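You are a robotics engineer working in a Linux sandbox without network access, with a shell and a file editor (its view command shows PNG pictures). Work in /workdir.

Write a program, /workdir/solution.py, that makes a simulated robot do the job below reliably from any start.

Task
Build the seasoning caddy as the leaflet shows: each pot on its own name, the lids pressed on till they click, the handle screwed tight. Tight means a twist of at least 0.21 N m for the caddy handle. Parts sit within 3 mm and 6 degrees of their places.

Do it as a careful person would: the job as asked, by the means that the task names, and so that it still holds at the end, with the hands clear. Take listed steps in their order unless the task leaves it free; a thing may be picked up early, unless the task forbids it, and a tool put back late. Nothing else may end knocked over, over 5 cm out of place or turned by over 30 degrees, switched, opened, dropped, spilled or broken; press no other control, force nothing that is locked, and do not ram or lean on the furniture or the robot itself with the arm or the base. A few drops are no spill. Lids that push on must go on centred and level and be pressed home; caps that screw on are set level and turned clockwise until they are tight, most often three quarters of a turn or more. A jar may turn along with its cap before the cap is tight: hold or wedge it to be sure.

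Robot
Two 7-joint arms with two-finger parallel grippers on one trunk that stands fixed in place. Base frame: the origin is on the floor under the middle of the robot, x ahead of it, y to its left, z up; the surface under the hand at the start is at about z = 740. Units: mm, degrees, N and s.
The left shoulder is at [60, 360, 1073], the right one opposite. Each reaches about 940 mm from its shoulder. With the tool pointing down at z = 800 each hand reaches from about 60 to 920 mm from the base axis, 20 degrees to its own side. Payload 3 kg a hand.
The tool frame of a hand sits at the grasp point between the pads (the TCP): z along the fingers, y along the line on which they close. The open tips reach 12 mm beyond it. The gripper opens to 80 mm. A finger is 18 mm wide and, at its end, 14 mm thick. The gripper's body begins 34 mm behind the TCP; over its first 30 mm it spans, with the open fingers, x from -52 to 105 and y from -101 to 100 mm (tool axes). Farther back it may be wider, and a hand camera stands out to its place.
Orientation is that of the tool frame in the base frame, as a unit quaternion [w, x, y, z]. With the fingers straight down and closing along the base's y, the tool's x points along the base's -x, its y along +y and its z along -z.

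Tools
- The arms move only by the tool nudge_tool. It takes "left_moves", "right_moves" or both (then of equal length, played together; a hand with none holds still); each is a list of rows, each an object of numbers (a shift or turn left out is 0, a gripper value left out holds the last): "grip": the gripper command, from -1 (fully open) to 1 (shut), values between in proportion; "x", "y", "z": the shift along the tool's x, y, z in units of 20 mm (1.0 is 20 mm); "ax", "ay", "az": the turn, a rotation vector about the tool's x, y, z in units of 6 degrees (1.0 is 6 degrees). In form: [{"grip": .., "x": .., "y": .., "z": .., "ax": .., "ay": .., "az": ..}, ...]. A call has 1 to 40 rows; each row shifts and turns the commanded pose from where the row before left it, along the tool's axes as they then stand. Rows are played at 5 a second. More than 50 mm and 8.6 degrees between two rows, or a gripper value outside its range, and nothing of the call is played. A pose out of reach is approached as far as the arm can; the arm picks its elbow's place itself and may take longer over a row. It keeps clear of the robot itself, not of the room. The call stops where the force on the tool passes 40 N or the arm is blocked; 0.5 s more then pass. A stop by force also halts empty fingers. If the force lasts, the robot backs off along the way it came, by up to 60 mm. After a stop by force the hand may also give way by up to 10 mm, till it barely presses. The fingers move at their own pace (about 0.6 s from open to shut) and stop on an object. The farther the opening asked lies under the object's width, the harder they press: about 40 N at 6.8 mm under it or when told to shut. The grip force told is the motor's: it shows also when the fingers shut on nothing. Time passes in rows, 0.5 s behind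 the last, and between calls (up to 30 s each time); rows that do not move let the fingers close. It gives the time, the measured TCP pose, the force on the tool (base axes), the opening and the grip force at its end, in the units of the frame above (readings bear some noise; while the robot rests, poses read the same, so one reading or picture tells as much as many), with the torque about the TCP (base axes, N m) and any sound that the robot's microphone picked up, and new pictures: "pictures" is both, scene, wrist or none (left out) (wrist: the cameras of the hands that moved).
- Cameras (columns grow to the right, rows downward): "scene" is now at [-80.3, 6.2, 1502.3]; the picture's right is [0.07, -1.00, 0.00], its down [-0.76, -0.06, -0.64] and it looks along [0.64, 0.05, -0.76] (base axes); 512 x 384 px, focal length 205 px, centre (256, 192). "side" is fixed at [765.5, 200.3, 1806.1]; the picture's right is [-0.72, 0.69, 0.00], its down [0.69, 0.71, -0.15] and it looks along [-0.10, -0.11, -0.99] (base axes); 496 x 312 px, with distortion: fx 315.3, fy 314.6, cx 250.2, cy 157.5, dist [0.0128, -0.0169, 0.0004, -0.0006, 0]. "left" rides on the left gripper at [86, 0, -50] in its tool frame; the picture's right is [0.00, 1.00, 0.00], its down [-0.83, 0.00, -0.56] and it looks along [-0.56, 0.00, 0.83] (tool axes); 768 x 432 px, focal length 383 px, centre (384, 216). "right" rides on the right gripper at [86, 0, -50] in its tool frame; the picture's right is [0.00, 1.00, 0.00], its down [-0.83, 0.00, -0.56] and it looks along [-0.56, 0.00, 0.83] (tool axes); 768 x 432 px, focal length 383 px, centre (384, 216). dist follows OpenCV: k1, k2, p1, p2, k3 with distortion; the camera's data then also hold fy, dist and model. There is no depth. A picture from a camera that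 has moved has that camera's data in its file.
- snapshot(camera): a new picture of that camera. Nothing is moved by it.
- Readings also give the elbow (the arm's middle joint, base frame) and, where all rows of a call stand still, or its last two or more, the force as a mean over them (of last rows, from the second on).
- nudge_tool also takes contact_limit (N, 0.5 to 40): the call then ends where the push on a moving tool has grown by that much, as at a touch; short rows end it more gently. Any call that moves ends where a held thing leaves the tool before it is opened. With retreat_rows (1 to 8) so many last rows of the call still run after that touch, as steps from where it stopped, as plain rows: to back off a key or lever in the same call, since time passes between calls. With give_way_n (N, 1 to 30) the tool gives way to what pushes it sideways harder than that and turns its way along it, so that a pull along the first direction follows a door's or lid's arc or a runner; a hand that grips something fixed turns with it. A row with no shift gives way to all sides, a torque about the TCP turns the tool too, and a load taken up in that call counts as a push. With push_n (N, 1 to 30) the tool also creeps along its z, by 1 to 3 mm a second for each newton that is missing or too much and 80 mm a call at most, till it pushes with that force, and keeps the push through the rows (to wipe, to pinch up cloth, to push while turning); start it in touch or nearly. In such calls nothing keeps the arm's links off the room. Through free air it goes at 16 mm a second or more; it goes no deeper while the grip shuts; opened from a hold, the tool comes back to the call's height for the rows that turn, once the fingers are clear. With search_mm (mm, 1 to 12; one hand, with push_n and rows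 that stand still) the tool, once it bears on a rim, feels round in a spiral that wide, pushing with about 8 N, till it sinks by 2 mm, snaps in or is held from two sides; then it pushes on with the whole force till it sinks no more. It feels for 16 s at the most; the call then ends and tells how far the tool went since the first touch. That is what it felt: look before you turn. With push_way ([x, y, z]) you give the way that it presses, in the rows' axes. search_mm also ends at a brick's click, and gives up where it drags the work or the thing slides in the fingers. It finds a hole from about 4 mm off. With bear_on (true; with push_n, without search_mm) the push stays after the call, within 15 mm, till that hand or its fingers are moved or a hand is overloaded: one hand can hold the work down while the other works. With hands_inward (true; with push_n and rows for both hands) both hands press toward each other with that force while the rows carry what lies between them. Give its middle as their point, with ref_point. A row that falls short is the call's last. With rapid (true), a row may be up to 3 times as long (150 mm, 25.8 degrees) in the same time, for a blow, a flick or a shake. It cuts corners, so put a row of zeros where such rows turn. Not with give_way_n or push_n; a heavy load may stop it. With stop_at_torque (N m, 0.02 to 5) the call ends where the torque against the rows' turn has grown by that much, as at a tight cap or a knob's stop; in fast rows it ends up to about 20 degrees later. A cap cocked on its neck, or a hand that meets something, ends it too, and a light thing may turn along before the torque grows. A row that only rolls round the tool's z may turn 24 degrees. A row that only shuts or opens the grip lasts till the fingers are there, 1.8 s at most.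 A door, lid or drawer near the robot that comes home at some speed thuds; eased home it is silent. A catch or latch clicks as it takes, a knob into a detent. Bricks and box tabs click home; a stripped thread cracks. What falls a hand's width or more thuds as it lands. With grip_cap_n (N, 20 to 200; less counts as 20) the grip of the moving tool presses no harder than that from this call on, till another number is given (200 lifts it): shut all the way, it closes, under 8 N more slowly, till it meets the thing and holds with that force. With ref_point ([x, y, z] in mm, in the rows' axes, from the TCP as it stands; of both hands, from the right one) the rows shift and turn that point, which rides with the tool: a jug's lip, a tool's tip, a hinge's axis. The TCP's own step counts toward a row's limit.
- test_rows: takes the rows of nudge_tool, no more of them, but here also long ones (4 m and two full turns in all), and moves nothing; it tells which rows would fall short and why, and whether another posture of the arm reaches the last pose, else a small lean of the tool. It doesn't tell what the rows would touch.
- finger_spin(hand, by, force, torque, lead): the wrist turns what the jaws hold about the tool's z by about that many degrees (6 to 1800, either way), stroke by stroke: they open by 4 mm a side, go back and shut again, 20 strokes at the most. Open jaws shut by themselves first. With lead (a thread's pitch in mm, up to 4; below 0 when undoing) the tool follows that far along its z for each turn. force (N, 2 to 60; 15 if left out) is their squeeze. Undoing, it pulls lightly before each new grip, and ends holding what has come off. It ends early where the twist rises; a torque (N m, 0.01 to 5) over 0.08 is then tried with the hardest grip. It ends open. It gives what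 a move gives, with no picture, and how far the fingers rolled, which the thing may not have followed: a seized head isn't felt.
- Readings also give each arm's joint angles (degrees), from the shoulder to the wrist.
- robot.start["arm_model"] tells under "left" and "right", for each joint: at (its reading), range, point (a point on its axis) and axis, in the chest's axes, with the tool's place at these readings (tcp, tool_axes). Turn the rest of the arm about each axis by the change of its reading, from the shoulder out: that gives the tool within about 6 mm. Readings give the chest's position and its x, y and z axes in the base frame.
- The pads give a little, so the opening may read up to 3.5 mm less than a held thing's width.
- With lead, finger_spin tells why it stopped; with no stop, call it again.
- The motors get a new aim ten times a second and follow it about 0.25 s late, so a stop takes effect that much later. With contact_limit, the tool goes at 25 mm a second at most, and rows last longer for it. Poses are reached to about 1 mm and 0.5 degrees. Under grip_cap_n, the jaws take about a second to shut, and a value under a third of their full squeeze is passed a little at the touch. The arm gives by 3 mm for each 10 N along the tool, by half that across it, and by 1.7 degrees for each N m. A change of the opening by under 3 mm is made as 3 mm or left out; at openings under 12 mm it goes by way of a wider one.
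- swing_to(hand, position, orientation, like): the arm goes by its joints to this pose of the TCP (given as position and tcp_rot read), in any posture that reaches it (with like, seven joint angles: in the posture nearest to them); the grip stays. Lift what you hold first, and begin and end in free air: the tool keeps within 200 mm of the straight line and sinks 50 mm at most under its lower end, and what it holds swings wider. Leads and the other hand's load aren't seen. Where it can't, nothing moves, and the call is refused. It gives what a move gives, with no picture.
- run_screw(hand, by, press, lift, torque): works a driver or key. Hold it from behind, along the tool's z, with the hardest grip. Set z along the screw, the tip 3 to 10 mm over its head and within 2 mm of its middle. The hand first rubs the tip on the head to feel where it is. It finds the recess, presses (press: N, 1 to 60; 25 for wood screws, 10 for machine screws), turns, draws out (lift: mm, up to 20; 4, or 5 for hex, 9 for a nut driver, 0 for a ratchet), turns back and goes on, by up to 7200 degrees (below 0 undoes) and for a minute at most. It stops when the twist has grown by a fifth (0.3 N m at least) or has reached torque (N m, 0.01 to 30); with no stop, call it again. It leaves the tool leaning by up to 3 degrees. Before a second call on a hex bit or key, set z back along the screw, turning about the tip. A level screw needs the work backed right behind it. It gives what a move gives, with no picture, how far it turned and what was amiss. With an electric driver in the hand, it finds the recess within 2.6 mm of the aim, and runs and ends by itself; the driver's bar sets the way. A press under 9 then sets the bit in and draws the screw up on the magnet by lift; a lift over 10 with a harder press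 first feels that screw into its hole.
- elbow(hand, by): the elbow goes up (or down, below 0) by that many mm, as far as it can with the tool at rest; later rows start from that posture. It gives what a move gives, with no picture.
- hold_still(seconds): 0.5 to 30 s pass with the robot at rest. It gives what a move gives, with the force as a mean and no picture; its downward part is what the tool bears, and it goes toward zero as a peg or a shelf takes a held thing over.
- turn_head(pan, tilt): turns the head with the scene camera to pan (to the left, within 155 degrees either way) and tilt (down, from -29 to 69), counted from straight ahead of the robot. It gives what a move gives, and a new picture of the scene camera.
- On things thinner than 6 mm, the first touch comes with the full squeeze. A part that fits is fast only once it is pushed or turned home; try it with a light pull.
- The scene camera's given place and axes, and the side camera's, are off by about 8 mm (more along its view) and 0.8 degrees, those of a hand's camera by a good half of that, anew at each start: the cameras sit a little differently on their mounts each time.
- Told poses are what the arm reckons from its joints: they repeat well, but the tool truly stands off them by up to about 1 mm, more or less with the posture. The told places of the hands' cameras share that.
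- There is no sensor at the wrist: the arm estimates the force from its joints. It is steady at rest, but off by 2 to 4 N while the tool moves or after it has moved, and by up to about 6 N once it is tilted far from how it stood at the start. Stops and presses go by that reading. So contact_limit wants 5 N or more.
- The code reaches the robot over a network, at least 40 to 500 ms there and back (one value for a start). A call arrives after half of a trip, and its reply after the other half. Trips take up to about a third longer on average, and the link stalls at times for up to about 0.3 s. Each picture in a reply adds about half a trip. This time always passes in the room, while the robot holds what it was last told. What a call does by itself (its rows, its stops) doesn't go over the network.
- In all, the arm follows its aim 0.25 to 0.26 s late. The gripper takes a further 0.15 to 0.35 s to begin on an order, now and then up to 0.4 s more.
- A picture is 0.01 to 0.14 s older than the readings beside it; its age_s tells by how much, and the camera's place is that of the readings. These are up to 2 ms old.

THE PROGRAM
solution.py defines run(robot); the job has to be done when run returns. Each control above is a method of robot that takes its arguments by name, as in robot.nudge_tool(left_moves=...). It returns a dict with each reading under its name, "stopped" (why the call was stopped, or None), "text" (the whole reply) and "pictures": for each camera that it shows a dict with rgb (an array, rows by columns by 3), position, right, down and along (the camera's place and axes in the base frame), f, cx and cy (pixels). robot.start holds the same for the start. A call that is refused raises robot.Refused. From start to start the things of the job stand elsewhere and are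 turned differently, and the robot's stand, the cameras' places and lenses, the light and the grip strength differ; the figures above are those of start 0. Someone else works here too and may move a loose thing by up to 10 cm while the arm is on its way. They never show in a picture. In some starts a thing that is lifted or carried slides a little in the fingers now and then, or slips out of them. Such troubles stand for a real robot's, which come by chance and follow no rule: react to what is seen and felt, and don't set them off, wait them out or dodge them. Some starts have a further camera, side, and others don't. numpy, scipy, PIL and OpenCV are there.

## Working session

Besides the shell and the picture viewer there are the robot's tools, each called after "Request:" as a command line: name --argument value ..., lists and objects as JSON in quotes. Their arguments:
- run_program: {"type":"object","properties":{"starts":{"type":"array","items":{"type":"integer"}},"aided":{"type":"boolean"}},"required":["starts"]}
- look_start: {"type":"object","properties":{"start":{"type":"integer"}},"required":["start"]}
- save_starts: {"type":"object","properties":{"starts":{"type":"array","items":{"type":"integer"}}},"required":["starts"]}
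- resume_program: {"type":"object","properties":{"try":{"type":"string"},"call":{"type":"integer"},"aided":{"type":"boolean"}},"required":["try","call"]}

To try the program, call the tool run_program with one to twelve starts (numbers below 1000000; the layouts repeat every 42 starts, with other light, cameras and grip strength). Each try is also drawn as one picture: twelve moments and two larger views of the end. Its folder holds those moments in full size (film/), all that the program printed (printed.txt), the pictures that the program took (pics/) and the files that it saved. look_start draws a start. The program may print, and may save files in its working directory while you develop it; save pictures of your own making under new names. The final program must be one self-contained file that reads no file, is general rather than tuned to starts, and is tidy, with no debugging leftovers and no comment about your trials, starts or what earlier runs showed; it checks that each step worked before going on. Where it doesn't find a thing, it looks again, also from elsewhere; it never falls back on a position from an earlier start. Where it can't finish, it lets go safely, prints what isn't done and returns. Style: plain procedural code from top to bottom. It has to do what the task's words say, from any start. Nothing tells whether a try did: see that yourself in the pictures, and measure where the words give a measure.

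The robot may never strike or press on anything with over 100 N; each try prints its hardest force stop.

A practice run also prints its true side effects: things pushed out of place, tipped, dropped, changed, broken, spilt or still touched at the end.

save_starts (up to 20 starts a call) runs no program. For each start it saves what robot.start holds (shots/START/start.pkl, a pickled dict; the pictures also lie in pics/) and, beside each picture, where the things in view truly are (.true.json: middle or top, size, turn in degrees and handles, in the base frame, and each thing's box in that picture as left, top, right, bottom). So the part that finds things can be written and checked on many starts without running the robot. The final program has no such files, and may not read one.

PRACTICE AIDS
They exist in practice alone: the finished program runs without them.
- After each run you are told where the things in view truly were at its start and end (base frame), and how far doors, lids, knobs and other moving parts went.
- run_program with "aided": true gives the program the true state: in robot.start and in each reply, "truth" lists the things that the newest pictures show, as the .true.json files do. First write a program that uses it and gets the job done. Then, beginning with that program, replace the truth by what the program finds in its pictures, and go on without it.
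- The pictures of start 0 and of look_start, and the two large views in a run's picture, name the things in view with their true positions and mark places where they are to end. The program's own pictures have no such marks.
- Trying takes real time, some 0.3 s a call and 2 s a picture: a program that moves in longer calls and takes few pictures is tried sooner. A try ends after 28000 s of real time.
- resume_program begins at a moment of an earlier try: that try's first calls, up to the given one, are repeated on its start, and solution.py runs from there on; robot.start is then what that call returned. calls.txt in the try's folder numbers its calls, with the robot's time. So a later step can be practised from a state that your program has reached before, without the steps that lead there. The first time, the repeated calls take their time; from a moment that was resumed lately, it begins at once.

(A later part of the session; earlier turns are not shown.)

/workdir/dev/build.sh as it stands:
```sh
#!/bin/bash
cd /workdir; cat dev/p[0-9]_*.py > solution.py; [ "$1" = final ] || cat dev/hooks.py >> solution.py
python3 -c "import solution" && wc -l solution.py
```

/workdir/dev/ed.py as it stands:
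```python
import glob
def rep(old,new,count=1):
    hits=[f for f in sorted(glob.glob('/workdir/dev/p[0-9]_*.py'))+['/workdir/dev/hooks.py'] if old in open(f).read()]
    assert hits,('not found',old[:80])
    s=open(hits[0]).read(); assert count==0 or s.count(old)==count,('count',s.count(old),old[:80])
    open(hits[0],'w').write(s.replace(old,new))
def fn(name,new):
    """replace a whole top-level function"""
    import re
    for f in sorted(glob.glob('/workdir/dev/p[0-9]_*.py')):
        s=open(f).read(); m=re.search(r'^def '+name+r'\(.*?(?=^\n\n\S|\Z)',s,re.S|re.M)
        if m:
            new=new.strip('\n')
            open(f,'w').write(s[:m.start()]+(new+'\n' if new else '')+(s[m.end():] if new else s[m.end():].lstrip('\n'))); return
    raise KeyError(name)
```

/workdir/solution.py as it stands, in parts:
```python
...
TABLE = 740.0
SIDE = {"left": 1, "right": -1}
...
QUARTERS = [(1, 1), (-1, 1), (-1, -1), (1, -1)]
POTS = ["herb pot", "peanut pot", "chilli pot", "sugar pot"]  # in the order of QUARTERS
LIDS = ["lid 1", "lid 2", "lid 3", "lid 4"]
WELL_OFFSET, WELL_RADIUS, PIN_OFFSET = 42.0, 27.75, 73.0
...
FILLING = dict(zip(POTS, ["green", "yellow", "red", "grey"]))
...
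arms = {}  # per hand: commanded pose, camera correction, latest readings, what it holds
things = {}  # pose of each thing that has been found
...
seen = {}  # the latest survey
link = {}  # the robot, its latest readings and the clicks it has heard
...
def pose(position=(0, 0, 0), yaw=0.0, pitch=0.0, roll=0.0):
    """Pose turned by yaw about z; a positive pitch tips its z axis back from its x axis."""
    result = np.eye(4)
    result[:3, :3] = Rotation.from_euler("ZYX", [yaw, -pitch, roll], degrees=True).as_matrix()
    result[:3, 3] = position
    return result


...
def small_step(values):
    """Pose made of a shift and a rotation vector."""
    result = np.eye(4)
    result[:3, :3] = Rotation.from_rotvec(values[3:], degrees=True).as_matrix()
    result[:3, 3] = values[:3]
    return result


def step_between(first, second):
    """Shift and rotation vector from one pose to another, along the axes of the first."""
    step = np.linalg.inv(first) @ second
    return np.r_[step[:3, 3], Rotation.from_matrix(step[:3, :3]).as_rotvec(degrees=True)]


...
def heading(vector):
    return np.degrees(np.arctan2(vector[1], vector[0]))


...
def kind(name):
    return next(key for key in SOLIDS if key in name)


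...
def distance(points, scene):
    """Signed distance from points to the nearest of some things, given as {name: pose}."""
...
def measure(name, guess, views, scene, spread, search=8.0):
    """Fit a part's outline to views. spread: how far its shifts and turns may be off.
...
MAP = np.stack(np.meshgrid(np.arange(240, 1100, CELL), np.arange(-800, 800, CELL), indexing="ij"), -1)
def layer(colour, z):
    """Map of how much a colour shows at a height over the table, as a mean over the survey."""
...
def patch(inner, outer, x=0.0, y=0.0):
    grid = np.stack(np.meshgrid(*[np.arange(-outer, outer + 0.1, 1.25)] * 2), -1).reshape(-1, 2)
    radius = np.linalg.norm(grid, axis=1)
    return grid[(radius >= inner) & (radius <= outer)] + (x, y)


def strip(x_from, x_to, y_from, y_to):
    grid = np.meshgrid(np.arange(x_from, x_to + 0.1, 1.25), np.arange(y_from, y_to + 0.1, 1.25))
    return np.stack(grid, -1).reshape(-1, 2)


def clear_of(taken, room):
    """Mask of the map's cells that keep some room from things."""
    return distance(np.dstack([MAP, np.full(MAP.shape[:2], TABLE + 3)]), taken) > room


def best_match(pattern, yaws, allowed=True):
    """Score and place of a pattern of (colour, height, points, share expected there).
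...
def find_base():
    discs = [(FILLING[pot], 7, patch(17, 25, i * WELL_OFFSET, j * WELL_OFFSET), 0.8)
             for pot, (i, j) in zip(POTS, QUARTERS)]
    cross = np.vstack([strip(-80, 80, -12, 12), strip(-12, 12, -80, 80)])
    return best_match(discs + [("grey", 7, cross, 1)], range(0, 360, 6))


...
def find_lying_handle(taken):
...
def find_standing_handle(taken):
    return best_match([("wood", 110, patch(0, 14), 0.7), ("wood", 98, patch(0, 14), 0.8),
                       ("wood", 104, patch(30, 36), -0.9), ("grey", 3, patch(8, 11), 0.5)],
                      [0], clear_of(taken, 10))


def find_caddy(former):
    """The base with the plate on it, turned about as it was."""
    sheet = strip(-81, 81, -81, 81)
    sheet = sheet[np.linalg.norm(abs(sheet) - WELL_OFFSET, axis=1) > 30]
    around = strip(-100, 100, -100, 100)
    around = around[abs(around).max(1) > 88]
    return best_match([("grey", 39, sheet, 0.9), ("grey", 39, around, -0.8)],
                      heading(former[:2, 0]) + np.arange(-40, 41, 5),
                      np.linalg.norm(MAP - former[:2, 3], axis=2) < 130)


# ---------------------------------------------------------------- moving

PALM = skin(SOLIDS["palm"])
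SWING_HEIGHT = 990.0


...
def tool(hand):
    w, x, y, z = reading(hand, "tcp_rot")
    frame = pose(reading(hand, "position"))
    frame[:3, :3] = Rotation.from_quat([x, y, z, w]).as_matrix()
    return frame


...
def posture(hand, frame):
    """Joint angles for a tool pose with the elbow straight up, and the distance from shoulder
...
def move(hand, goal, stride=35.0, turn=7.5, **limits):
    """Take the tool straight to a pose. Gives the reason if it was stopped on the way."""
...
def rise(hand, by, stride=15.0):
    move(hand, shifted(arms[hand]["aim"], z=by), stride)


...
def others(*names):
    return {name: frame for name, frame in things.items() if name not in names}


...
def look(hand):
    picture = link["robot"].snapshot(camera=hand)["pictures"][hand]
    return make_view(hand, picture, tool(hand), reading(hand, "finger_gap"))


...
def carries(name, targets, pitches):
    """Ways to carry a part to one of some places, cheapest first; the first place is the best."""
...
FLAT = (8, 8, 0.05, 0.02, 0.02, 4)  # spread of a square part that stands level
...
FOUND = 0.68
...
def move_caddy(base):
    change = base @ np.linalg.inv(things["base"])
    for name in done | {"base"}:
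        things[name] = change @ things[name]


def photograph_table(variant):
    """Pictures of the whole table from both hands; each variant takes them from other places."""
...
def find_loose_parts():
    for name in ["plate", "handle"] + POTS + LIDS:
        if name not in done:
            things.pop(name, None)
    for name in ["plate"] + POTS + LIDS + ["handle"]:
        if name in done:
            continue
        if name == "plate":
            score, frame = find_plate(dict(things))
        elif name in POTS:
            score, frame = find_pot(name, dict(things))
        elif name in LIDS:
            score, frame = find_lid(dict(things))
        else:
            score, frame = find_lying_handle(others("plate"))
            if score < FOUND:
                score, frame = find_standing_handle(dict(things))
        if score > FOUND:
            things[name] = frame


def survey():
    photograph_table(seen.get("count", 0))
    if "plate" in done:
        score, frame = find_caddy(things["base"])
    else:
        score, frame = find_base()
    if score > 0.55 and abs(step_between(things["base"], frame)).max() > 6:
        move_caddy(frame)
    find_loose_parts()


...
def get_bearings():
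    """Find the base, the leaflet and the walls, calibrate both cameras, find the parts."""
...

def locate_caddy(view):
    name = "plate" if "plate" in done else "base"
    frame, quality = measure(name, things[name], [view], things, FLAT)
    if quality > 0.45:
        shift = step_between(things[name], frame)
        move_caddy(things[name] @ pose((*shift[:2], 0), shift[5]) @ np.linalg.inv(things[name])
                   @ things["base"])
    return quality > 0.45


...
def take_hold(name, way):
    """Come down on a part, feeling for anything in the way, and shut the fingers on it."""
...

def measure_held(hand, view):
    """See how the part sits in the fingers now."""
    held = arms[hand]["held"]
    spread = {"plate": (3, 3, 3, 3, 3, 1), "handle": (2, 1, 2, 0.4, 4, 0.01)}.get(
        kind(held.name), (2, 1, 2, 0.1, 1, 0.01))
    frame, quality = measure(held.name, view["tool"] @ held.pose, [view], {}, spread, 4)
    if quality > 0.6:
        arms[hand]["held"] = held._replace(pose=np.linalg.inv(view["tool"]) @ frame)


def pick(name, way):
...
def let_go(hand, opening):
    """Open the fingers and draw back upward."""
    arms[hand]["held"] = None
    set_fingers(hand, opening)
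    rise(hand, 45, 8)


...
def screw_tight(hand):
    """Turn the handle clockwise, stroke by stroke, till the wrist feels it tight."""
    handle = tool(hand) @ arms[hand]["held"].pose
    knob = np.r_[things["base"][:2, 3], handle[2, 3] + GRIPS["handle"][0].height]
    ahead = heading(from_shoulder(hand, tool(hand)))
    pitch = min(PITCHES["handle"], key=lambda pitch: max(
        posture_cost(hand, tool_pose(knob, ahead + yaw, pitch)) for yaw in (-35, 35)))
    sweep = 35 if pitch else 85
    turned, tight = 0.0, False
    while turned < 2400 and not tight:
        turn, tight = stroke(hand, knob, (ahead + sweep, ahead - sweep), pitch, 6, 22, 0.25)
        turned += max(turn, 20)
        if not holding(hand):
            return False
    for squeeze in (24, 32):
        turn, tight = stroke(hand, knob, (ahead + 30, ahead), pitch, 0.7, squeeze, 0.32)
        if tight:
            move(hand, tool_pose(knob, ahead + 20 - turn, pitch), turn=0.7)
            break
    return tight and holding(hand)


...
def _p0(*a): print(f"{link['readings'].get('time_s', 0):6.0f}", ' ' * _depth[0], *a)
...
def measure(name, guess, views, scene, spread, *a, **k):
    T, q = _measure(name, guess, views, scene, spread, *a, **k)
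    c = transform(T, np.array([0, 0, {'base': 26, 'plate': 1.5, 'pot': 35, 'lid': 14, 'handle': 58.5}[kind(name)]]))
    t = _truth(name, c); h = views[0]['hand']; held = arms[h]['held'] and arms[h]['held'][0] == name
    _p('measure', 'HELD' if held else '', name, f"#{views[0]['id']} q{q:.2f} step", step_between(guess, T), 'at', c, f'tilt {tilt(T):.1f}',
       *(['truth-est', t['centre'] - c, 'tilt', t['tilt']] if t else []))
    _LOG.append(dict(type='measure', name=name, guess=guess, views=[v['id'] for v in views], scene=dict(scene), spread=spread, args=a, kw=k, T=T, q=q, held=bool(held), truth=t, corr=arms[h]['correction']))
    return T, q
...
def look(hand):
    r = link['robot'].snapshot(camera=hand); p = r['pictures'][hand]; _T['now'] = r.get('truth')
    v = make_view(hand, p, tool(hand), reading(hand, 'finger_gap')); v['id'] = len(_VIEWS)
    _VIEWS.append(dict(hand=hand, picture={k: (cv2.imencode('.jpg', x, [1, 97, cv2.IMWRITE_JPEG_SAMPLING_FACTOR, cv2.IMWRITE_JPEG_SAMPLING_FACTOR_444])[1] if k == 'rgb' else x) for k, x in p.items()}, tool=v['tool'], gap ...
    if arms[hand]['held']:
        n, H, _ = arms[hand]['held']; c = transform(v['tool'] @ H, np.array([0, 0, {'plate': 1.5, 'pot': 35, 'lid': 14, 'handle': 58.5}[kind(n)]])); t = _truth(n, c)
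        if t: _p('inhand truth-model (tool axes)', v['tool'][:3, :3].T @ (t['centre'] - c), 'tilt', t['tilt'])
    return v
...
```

```bash
cd /workdir/dev
python3 - <<'E'
from ed import *
fn('measure_held','''def measure_held(hand, view):
    """See how the part sits in the fingers now; of a pot, only a short arc of the rim shows."""
    held = arms[hand]["held"]
    spread = {"plate": (3, 3, 3, 3, 3, 1), "pot": (0.01, 1, 2, 0.01, 0.01, 0.01),
              "lid": (2, 1, 1, 0.02, 0.15, 0.01), "handle": (2, 1, 0.4, 0.4, 4, 0.01)}
    frame, quality = measure(held.name, view["tool"] @ held.pose, [view], {},
                             spread[kind(held.name)], 4)
    if quality > 0.55:
        arms[hand]["held"] = held._replace(pose=np.linalg.inv(view["tool"]) @ frame)
''')
fn('clear_of','''def clear_of(taken, room):
    """Mask of the map's cells on the table that keep some room from things."""
    on_table = cv2.blur(layer("table", 3) + layer("red", 3), (121, 121)) > 0.25
    free = distance(np.dstack([MAP, np.full(MAP.shape[:2], TABLE + 3)]), taken) > room
    return on_table & free & (MAP[..., 0] < 1040)
''')
fn('find_caddy','''def find_caddy(former):
    """The base with the plate and whatever else is in place, near where it was."""
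    sheet = strip(-81, 81, -81, 81)
    sheet = sheet[np.linalg.norm(abs(sheet) - WELL_OFFSET, axis=1) > 30]
    pattern = [("grey", 39, sheet, 0.9)]
    for (i, j), pot, lid in zip(QUARTERS, POTS, LIDS):
        centre = i * WELL_OFFSET, j * WELL_OFFSET
        if lid in done:
            pattern.append(("black", 92, patch(0, 5, *centre), 1))
        elif pot in done:
            pattern.append((FILLING[pot], 60, patch(0, 13, *centre), 0.9))
        else:
            pattern.append((FILLING[pot], 7, patch(0, 25, *centre), 0.3))
    return best_match(pattern, heading(former[:2, 0]) + np.arange(-40, 41, 4),
                      np.linalg.norm(MAP - former[:2, 3], axis=2) < 130)
''')
fn('locate_caddy','''def locate_caddy(views):
    """Measure the caddy anew. False if it isn't within a few mm of where it was."""
    name = "plate" if "plate" in done else "base"
    frame, quality = measure(name, things[name], views, things, FLAT)
    if quality > 0.5:
        x, y, *_, yaw = step_between(things[name], frame)
        move_caddy(things["base"] @ pose((x, y, 0), yaw))
    return quality > 0.5
''')
fn('survey','''def survey():
    photograph_table(seen["count"])
    former = things["base"]
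    if not locate_caddy(seen["views"]):
        move_caddy((find_caddy(former) if "plate" in done else find_base())[1])
        if not locate_caddy(seen["views"]):
            move_caddy(former)
    find_loose_parts()
''')
rep('locate_caddy(view)','locate_caddy([view])',0)
rep('''            score, frame = find_lying_handle(others("plate"))
            if score < FOUND:
                score, frame = find_standing_handle(dict(things))''','''            score, frame = max(find_lying_handle(others("plate")), find_standing_handle(things),
                               key=lambda match: match[0])''')
rep("(ahead + sweep, ahead - sweep), pitch, 6, 22, 0.25)","(ahead + sweep, ahead - sweep), pitch, 6, 25, 0.22)")
rep("for squeeze in (24, 32):","for squeeze in (31, 38):")
E
cat > x2.py <<'E'

def _run(robot):
    link.update(robot=robot, readings=robot.start, clicks=0)
    for hand in SIDE: arms[hand] = {"aim": tool(hand), "correction": np.eye(4), "held": None, "parked": False}
    get_bearings()
    for name, tip, h in (("chilli pot", 38, 60), ("herb pot", 38, 60), ("peanut pot", 0, 90), ("lid 1", 0, 85), ("lid 2", 25, 85), ("lid 3", 38, 85), ("lid 4", 12, 120)):
        ways = carries(name, [things[name]], (0,))
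        if not ways or not take_hold(name, ways[0]): continue
        hand = ways[0].hand; rise(hand, h)
        move(hand, arms[hand]["aim"] @ small_step(np.array([0, 0, 0, tip * 0.5, tip, 0])))
        let_go(hand, 80); rise(hand, 60); _p0(name, [(t['centre'], t['tilt']) for t in (look(hand), _T['now'])[1] if name.split()[0] in t['name']])
        things.pop(name)
    photograph_table(0); photograph_table(1)
E
./build.sh; cat x2.py >> ../solution.py
```

```text
1319 solution.py
```

Request:
run_program --starts '[13,5]' --aided true

```text
start 13: the program ran to its end; ended at 310 s after 195 calls; force stops 0; side effects: none; picture: runs/022_start13/film.png
truly, at the start (base frame, mm): caddy base middle [678.0, -2.0, 766.0], turned 162.0 degrees; caddy well plate middle [541.0, -220.0, 755.0], turned 9.0 degrees; chilli seasoning pot middle [380.0, 180.0, 775.0], turned -169.0 degrees; sugar seasoning pot middle [743.0, 205.0, 775.0], turned 128.0 degrees; peanut seasoning pot middle [525.0, 216.0, 775.0], turned -94.0 degrees; herb seasoning pot middle [792.0, 355.0, 775.0], turned 113.0 degrees; seasoning pot lid middle [481.0, 115.0, 754.0], turned 140.0 degrees; seasoning pot lid middle [637.0, 352.0, 754.0], turned 144.0 degrees; seasoning pot lid middle [931.0, -324.0, 754.0], turned 163.0 degrees; seasoning pot lid middle [770.0, -342.0, 754.0], turned 4.0 degrees; caddy handle middle [528.0, -444.0, 754.0], turned 167.0 degrees; wooden plate rest middle [514.0, -245.0, 747.0], turned -84.0 degrees; wooden peg stand middle [620.0, -405.0, 751.0], turned -90.0 degrees
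truly, at the end (base frame, mm): caddy base middle [678.0, -2.0, 766.0], turned 162.0 degrees; caddy well plate middle [541.0, -220.0, 755.0], turned 9.0 degrees; chilli seasoning pot middle [461.0, 219.0, 775.0], turned -169.0 degrees; sugar seasoning pot middle [743.0, 205.0, 775.0], turned 128.0 degrees; peanut seasoning pot middle [517.0, 220.0, 775.0], turned -106.0 degrees; herb seasoning pot middle [692.0, 303.0, 767.0], turned 118.0 degrees; seasoning pot lid middle [481.0, 115.0, 754.0], turned 140.0 degrees; seasoning pot lid middle [598.0, 321.0, 754.0], turned -134.0 degrees; seasoning pot lid middle [931.0, -324.0, 754.0], turned 163.0 degrees; seasoning pot lid middle [770.0, -342.0, 754.0], turned 4.0 degrees; caddy handle middle [528.0, -444.0, 754.0], turned 167.0 degrees; wooden plate rest middle [514.0, -245.0, 747.0], turned -84.0 degrees; wooden peg stand middle [620.0, -405.0, 751.0], turned -90.0 degrees
   129  herb pot [([692.0, 303.0, 767.0], 90)]
   163  peanut pot [([517.0, 220.0, 775.0], 0)]
   190  lid 1 [([481.0, 115.0, 754.0], 0), ([637.0, 352.0, 754.0], 0), ([931.0, -324.0, 754.0], 0), ([770.0, -342.0, 754.0], 0)]
   219  lid 2 [([481.0, 115.0, 754.0], 0), ([598.0, 321.0, 754.0], 0), ([931.0, -324.0, 754.0], 0), ([770.0, -342.0, 754.0], 0)]
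cpu 19 views 42 time 309.4 done 0 elbow 176 surveys 3

start 5: the program ran to its end; ended at 381 s after 206 calls; force stops 0; side effects: none; picture: runs/022_start5/film.png
truly, at the start (base frame, mm): caddy base middle [693.0, 103.0, 766.0], turned 99.0 degrees; caddy well plate middle [478.0, 5.0, 741.0], turned 92.0 degrees; chilli seasoning pot middle [588.0, 471.0, 775.0], turned -133.0 degrees; sugar seasoning pot middle [683.0, 334.0, 775.0], turned 60.0 degrees; peanut seasoning pot middle [465.0, 329.0, 775.0], turned 84.0 degrees; herb seasoning pot middle [696.0, 466.0, 775.0], turned 54.0 degrees; seasoning pot lid middle [497.0, 227.0, 754.0], turned -89.0 degrees; seasoning pot lid middle [474.0, 140.0, 754.0], turned -172.0 degrees; seasoning pot lid middle [748.0, -348.0, 754.0], turned -107.0 degrees; seasoning pot lid middle [753.0, -236.0, 754.0], turned -89.0 degrees; caddy handle middle [560.0, -421.0, 754.0], turned 167.0 degrees; wooden plate rest middle [630.0, -170.0, 747.0], turned -90.0 degrees; wooden peg stand middle [621.0, -340.0, 751.0], turned -113.0 degrees; caddy leaflet middle [910.0, 16.0, 873.0], turned -90.0 degrees
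truly, at the end (base frame, mm): caddy base middle [693.0, 103.0, 766.0], turned 99.0 degrees; caddy well plate middle [478.0, 5.0, 741.0], turned 92.0 degrees; chilli seasoning pot middle [613.0, 486.0, 767.0], turned -51.0 degrees; sugar seasoning pot middle [683.0, 334.0, 775.0], turned 60.0 degrees; peanut seasoning pot middle [465.0, 329.0, 775.0], turned 84.0 degrees; herb seasoning pot middle [722.0, 489.0, 767.0], turned 132.0 degrees; seasoning pot lid middle [496.0, 190.0, 754.0], turned -87.0 degrees; seasoning pot lid middle [474.0, 137.0, 754.0], turned -169.0 degrees; seasoning pot lid middle [748.0, -348.0, 754.0], turned -107.0 degrees; seasoning pot lid middle [704.0, -277.0, 754.0], turned -91.0 degrees; caddy handle middle [560.0, -421.0, 754.0], turned 167.0 degrees; wooden peg stand middle [621.0, -340.0, 751.0], turned -113.0 degrees
   129  chilli pot [([613.0, 486.0, 767.0], 90)]
   160  herb pot [([722.0, 489.0, 767.0], 90)]
   205  lid 1 [([497.0, 227.0, 754.0], 0), ([475.0, 140.0, 754.0], 0), ([748.0, -348.0, 754.0], 0), ([753.0, -236.0, 754.0], 0)]
   230  lid 2 [([496.0, 190.0, 754.0], 0), ([474.0, 137.0, 754.0], 0), ([748.0, -348.0, 754.0], 0), ([753.0, -236.0, 754.0], 0)]
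   258  lid 3 [([496.0, 190.0, 754.0], 0), ([474.0, 137.0, 754.0], 0), ([748.0, -348.0, 754.0], 0), ([704.0, -277.0, 754.0], 0)]
cpu 19 views 43 time 380.1 done 0 elbow 74 surveys 3
```

```bash
cd /workdir; ls dev; ls runs | tail -20; cat dev/build.sh
```

```text
build.sh
c1.py
c2.py
cal36.npy
data.py
ed.py
g1.py
g2.py
g3.py
hooks.py
lib0.py
m.png
m1.png
ml.py
mont.py
mp.py
old_p3.txt
old_p4.txt
ov.py
ov2.py
p1_vision.py
p2_find.py
p3_motion.py
p4_steps.py
plan.py
slides.py
t1.py
t2.py
t3.py
t4.py
t5.py
t6.py
v0.py
vt.py
x1.py
x2.py
014_start25
014_start29
014_start7
014_start8
014_start9
015_start7
016_start7
017_start2
017_start23
017_start36
017_start7
018_start36
019_start36
020_start36
021_start2
021_start23
021_start36
021_start7
022_start13
022_start5
#!/bin/bash
cd /workdir; cat dev/p[0-9]_*.py > solution.py; [ "$1" = final ] || cat dev/hooks.py >> solution.py
python3 -c "import solution" && wc -l solution.py
```

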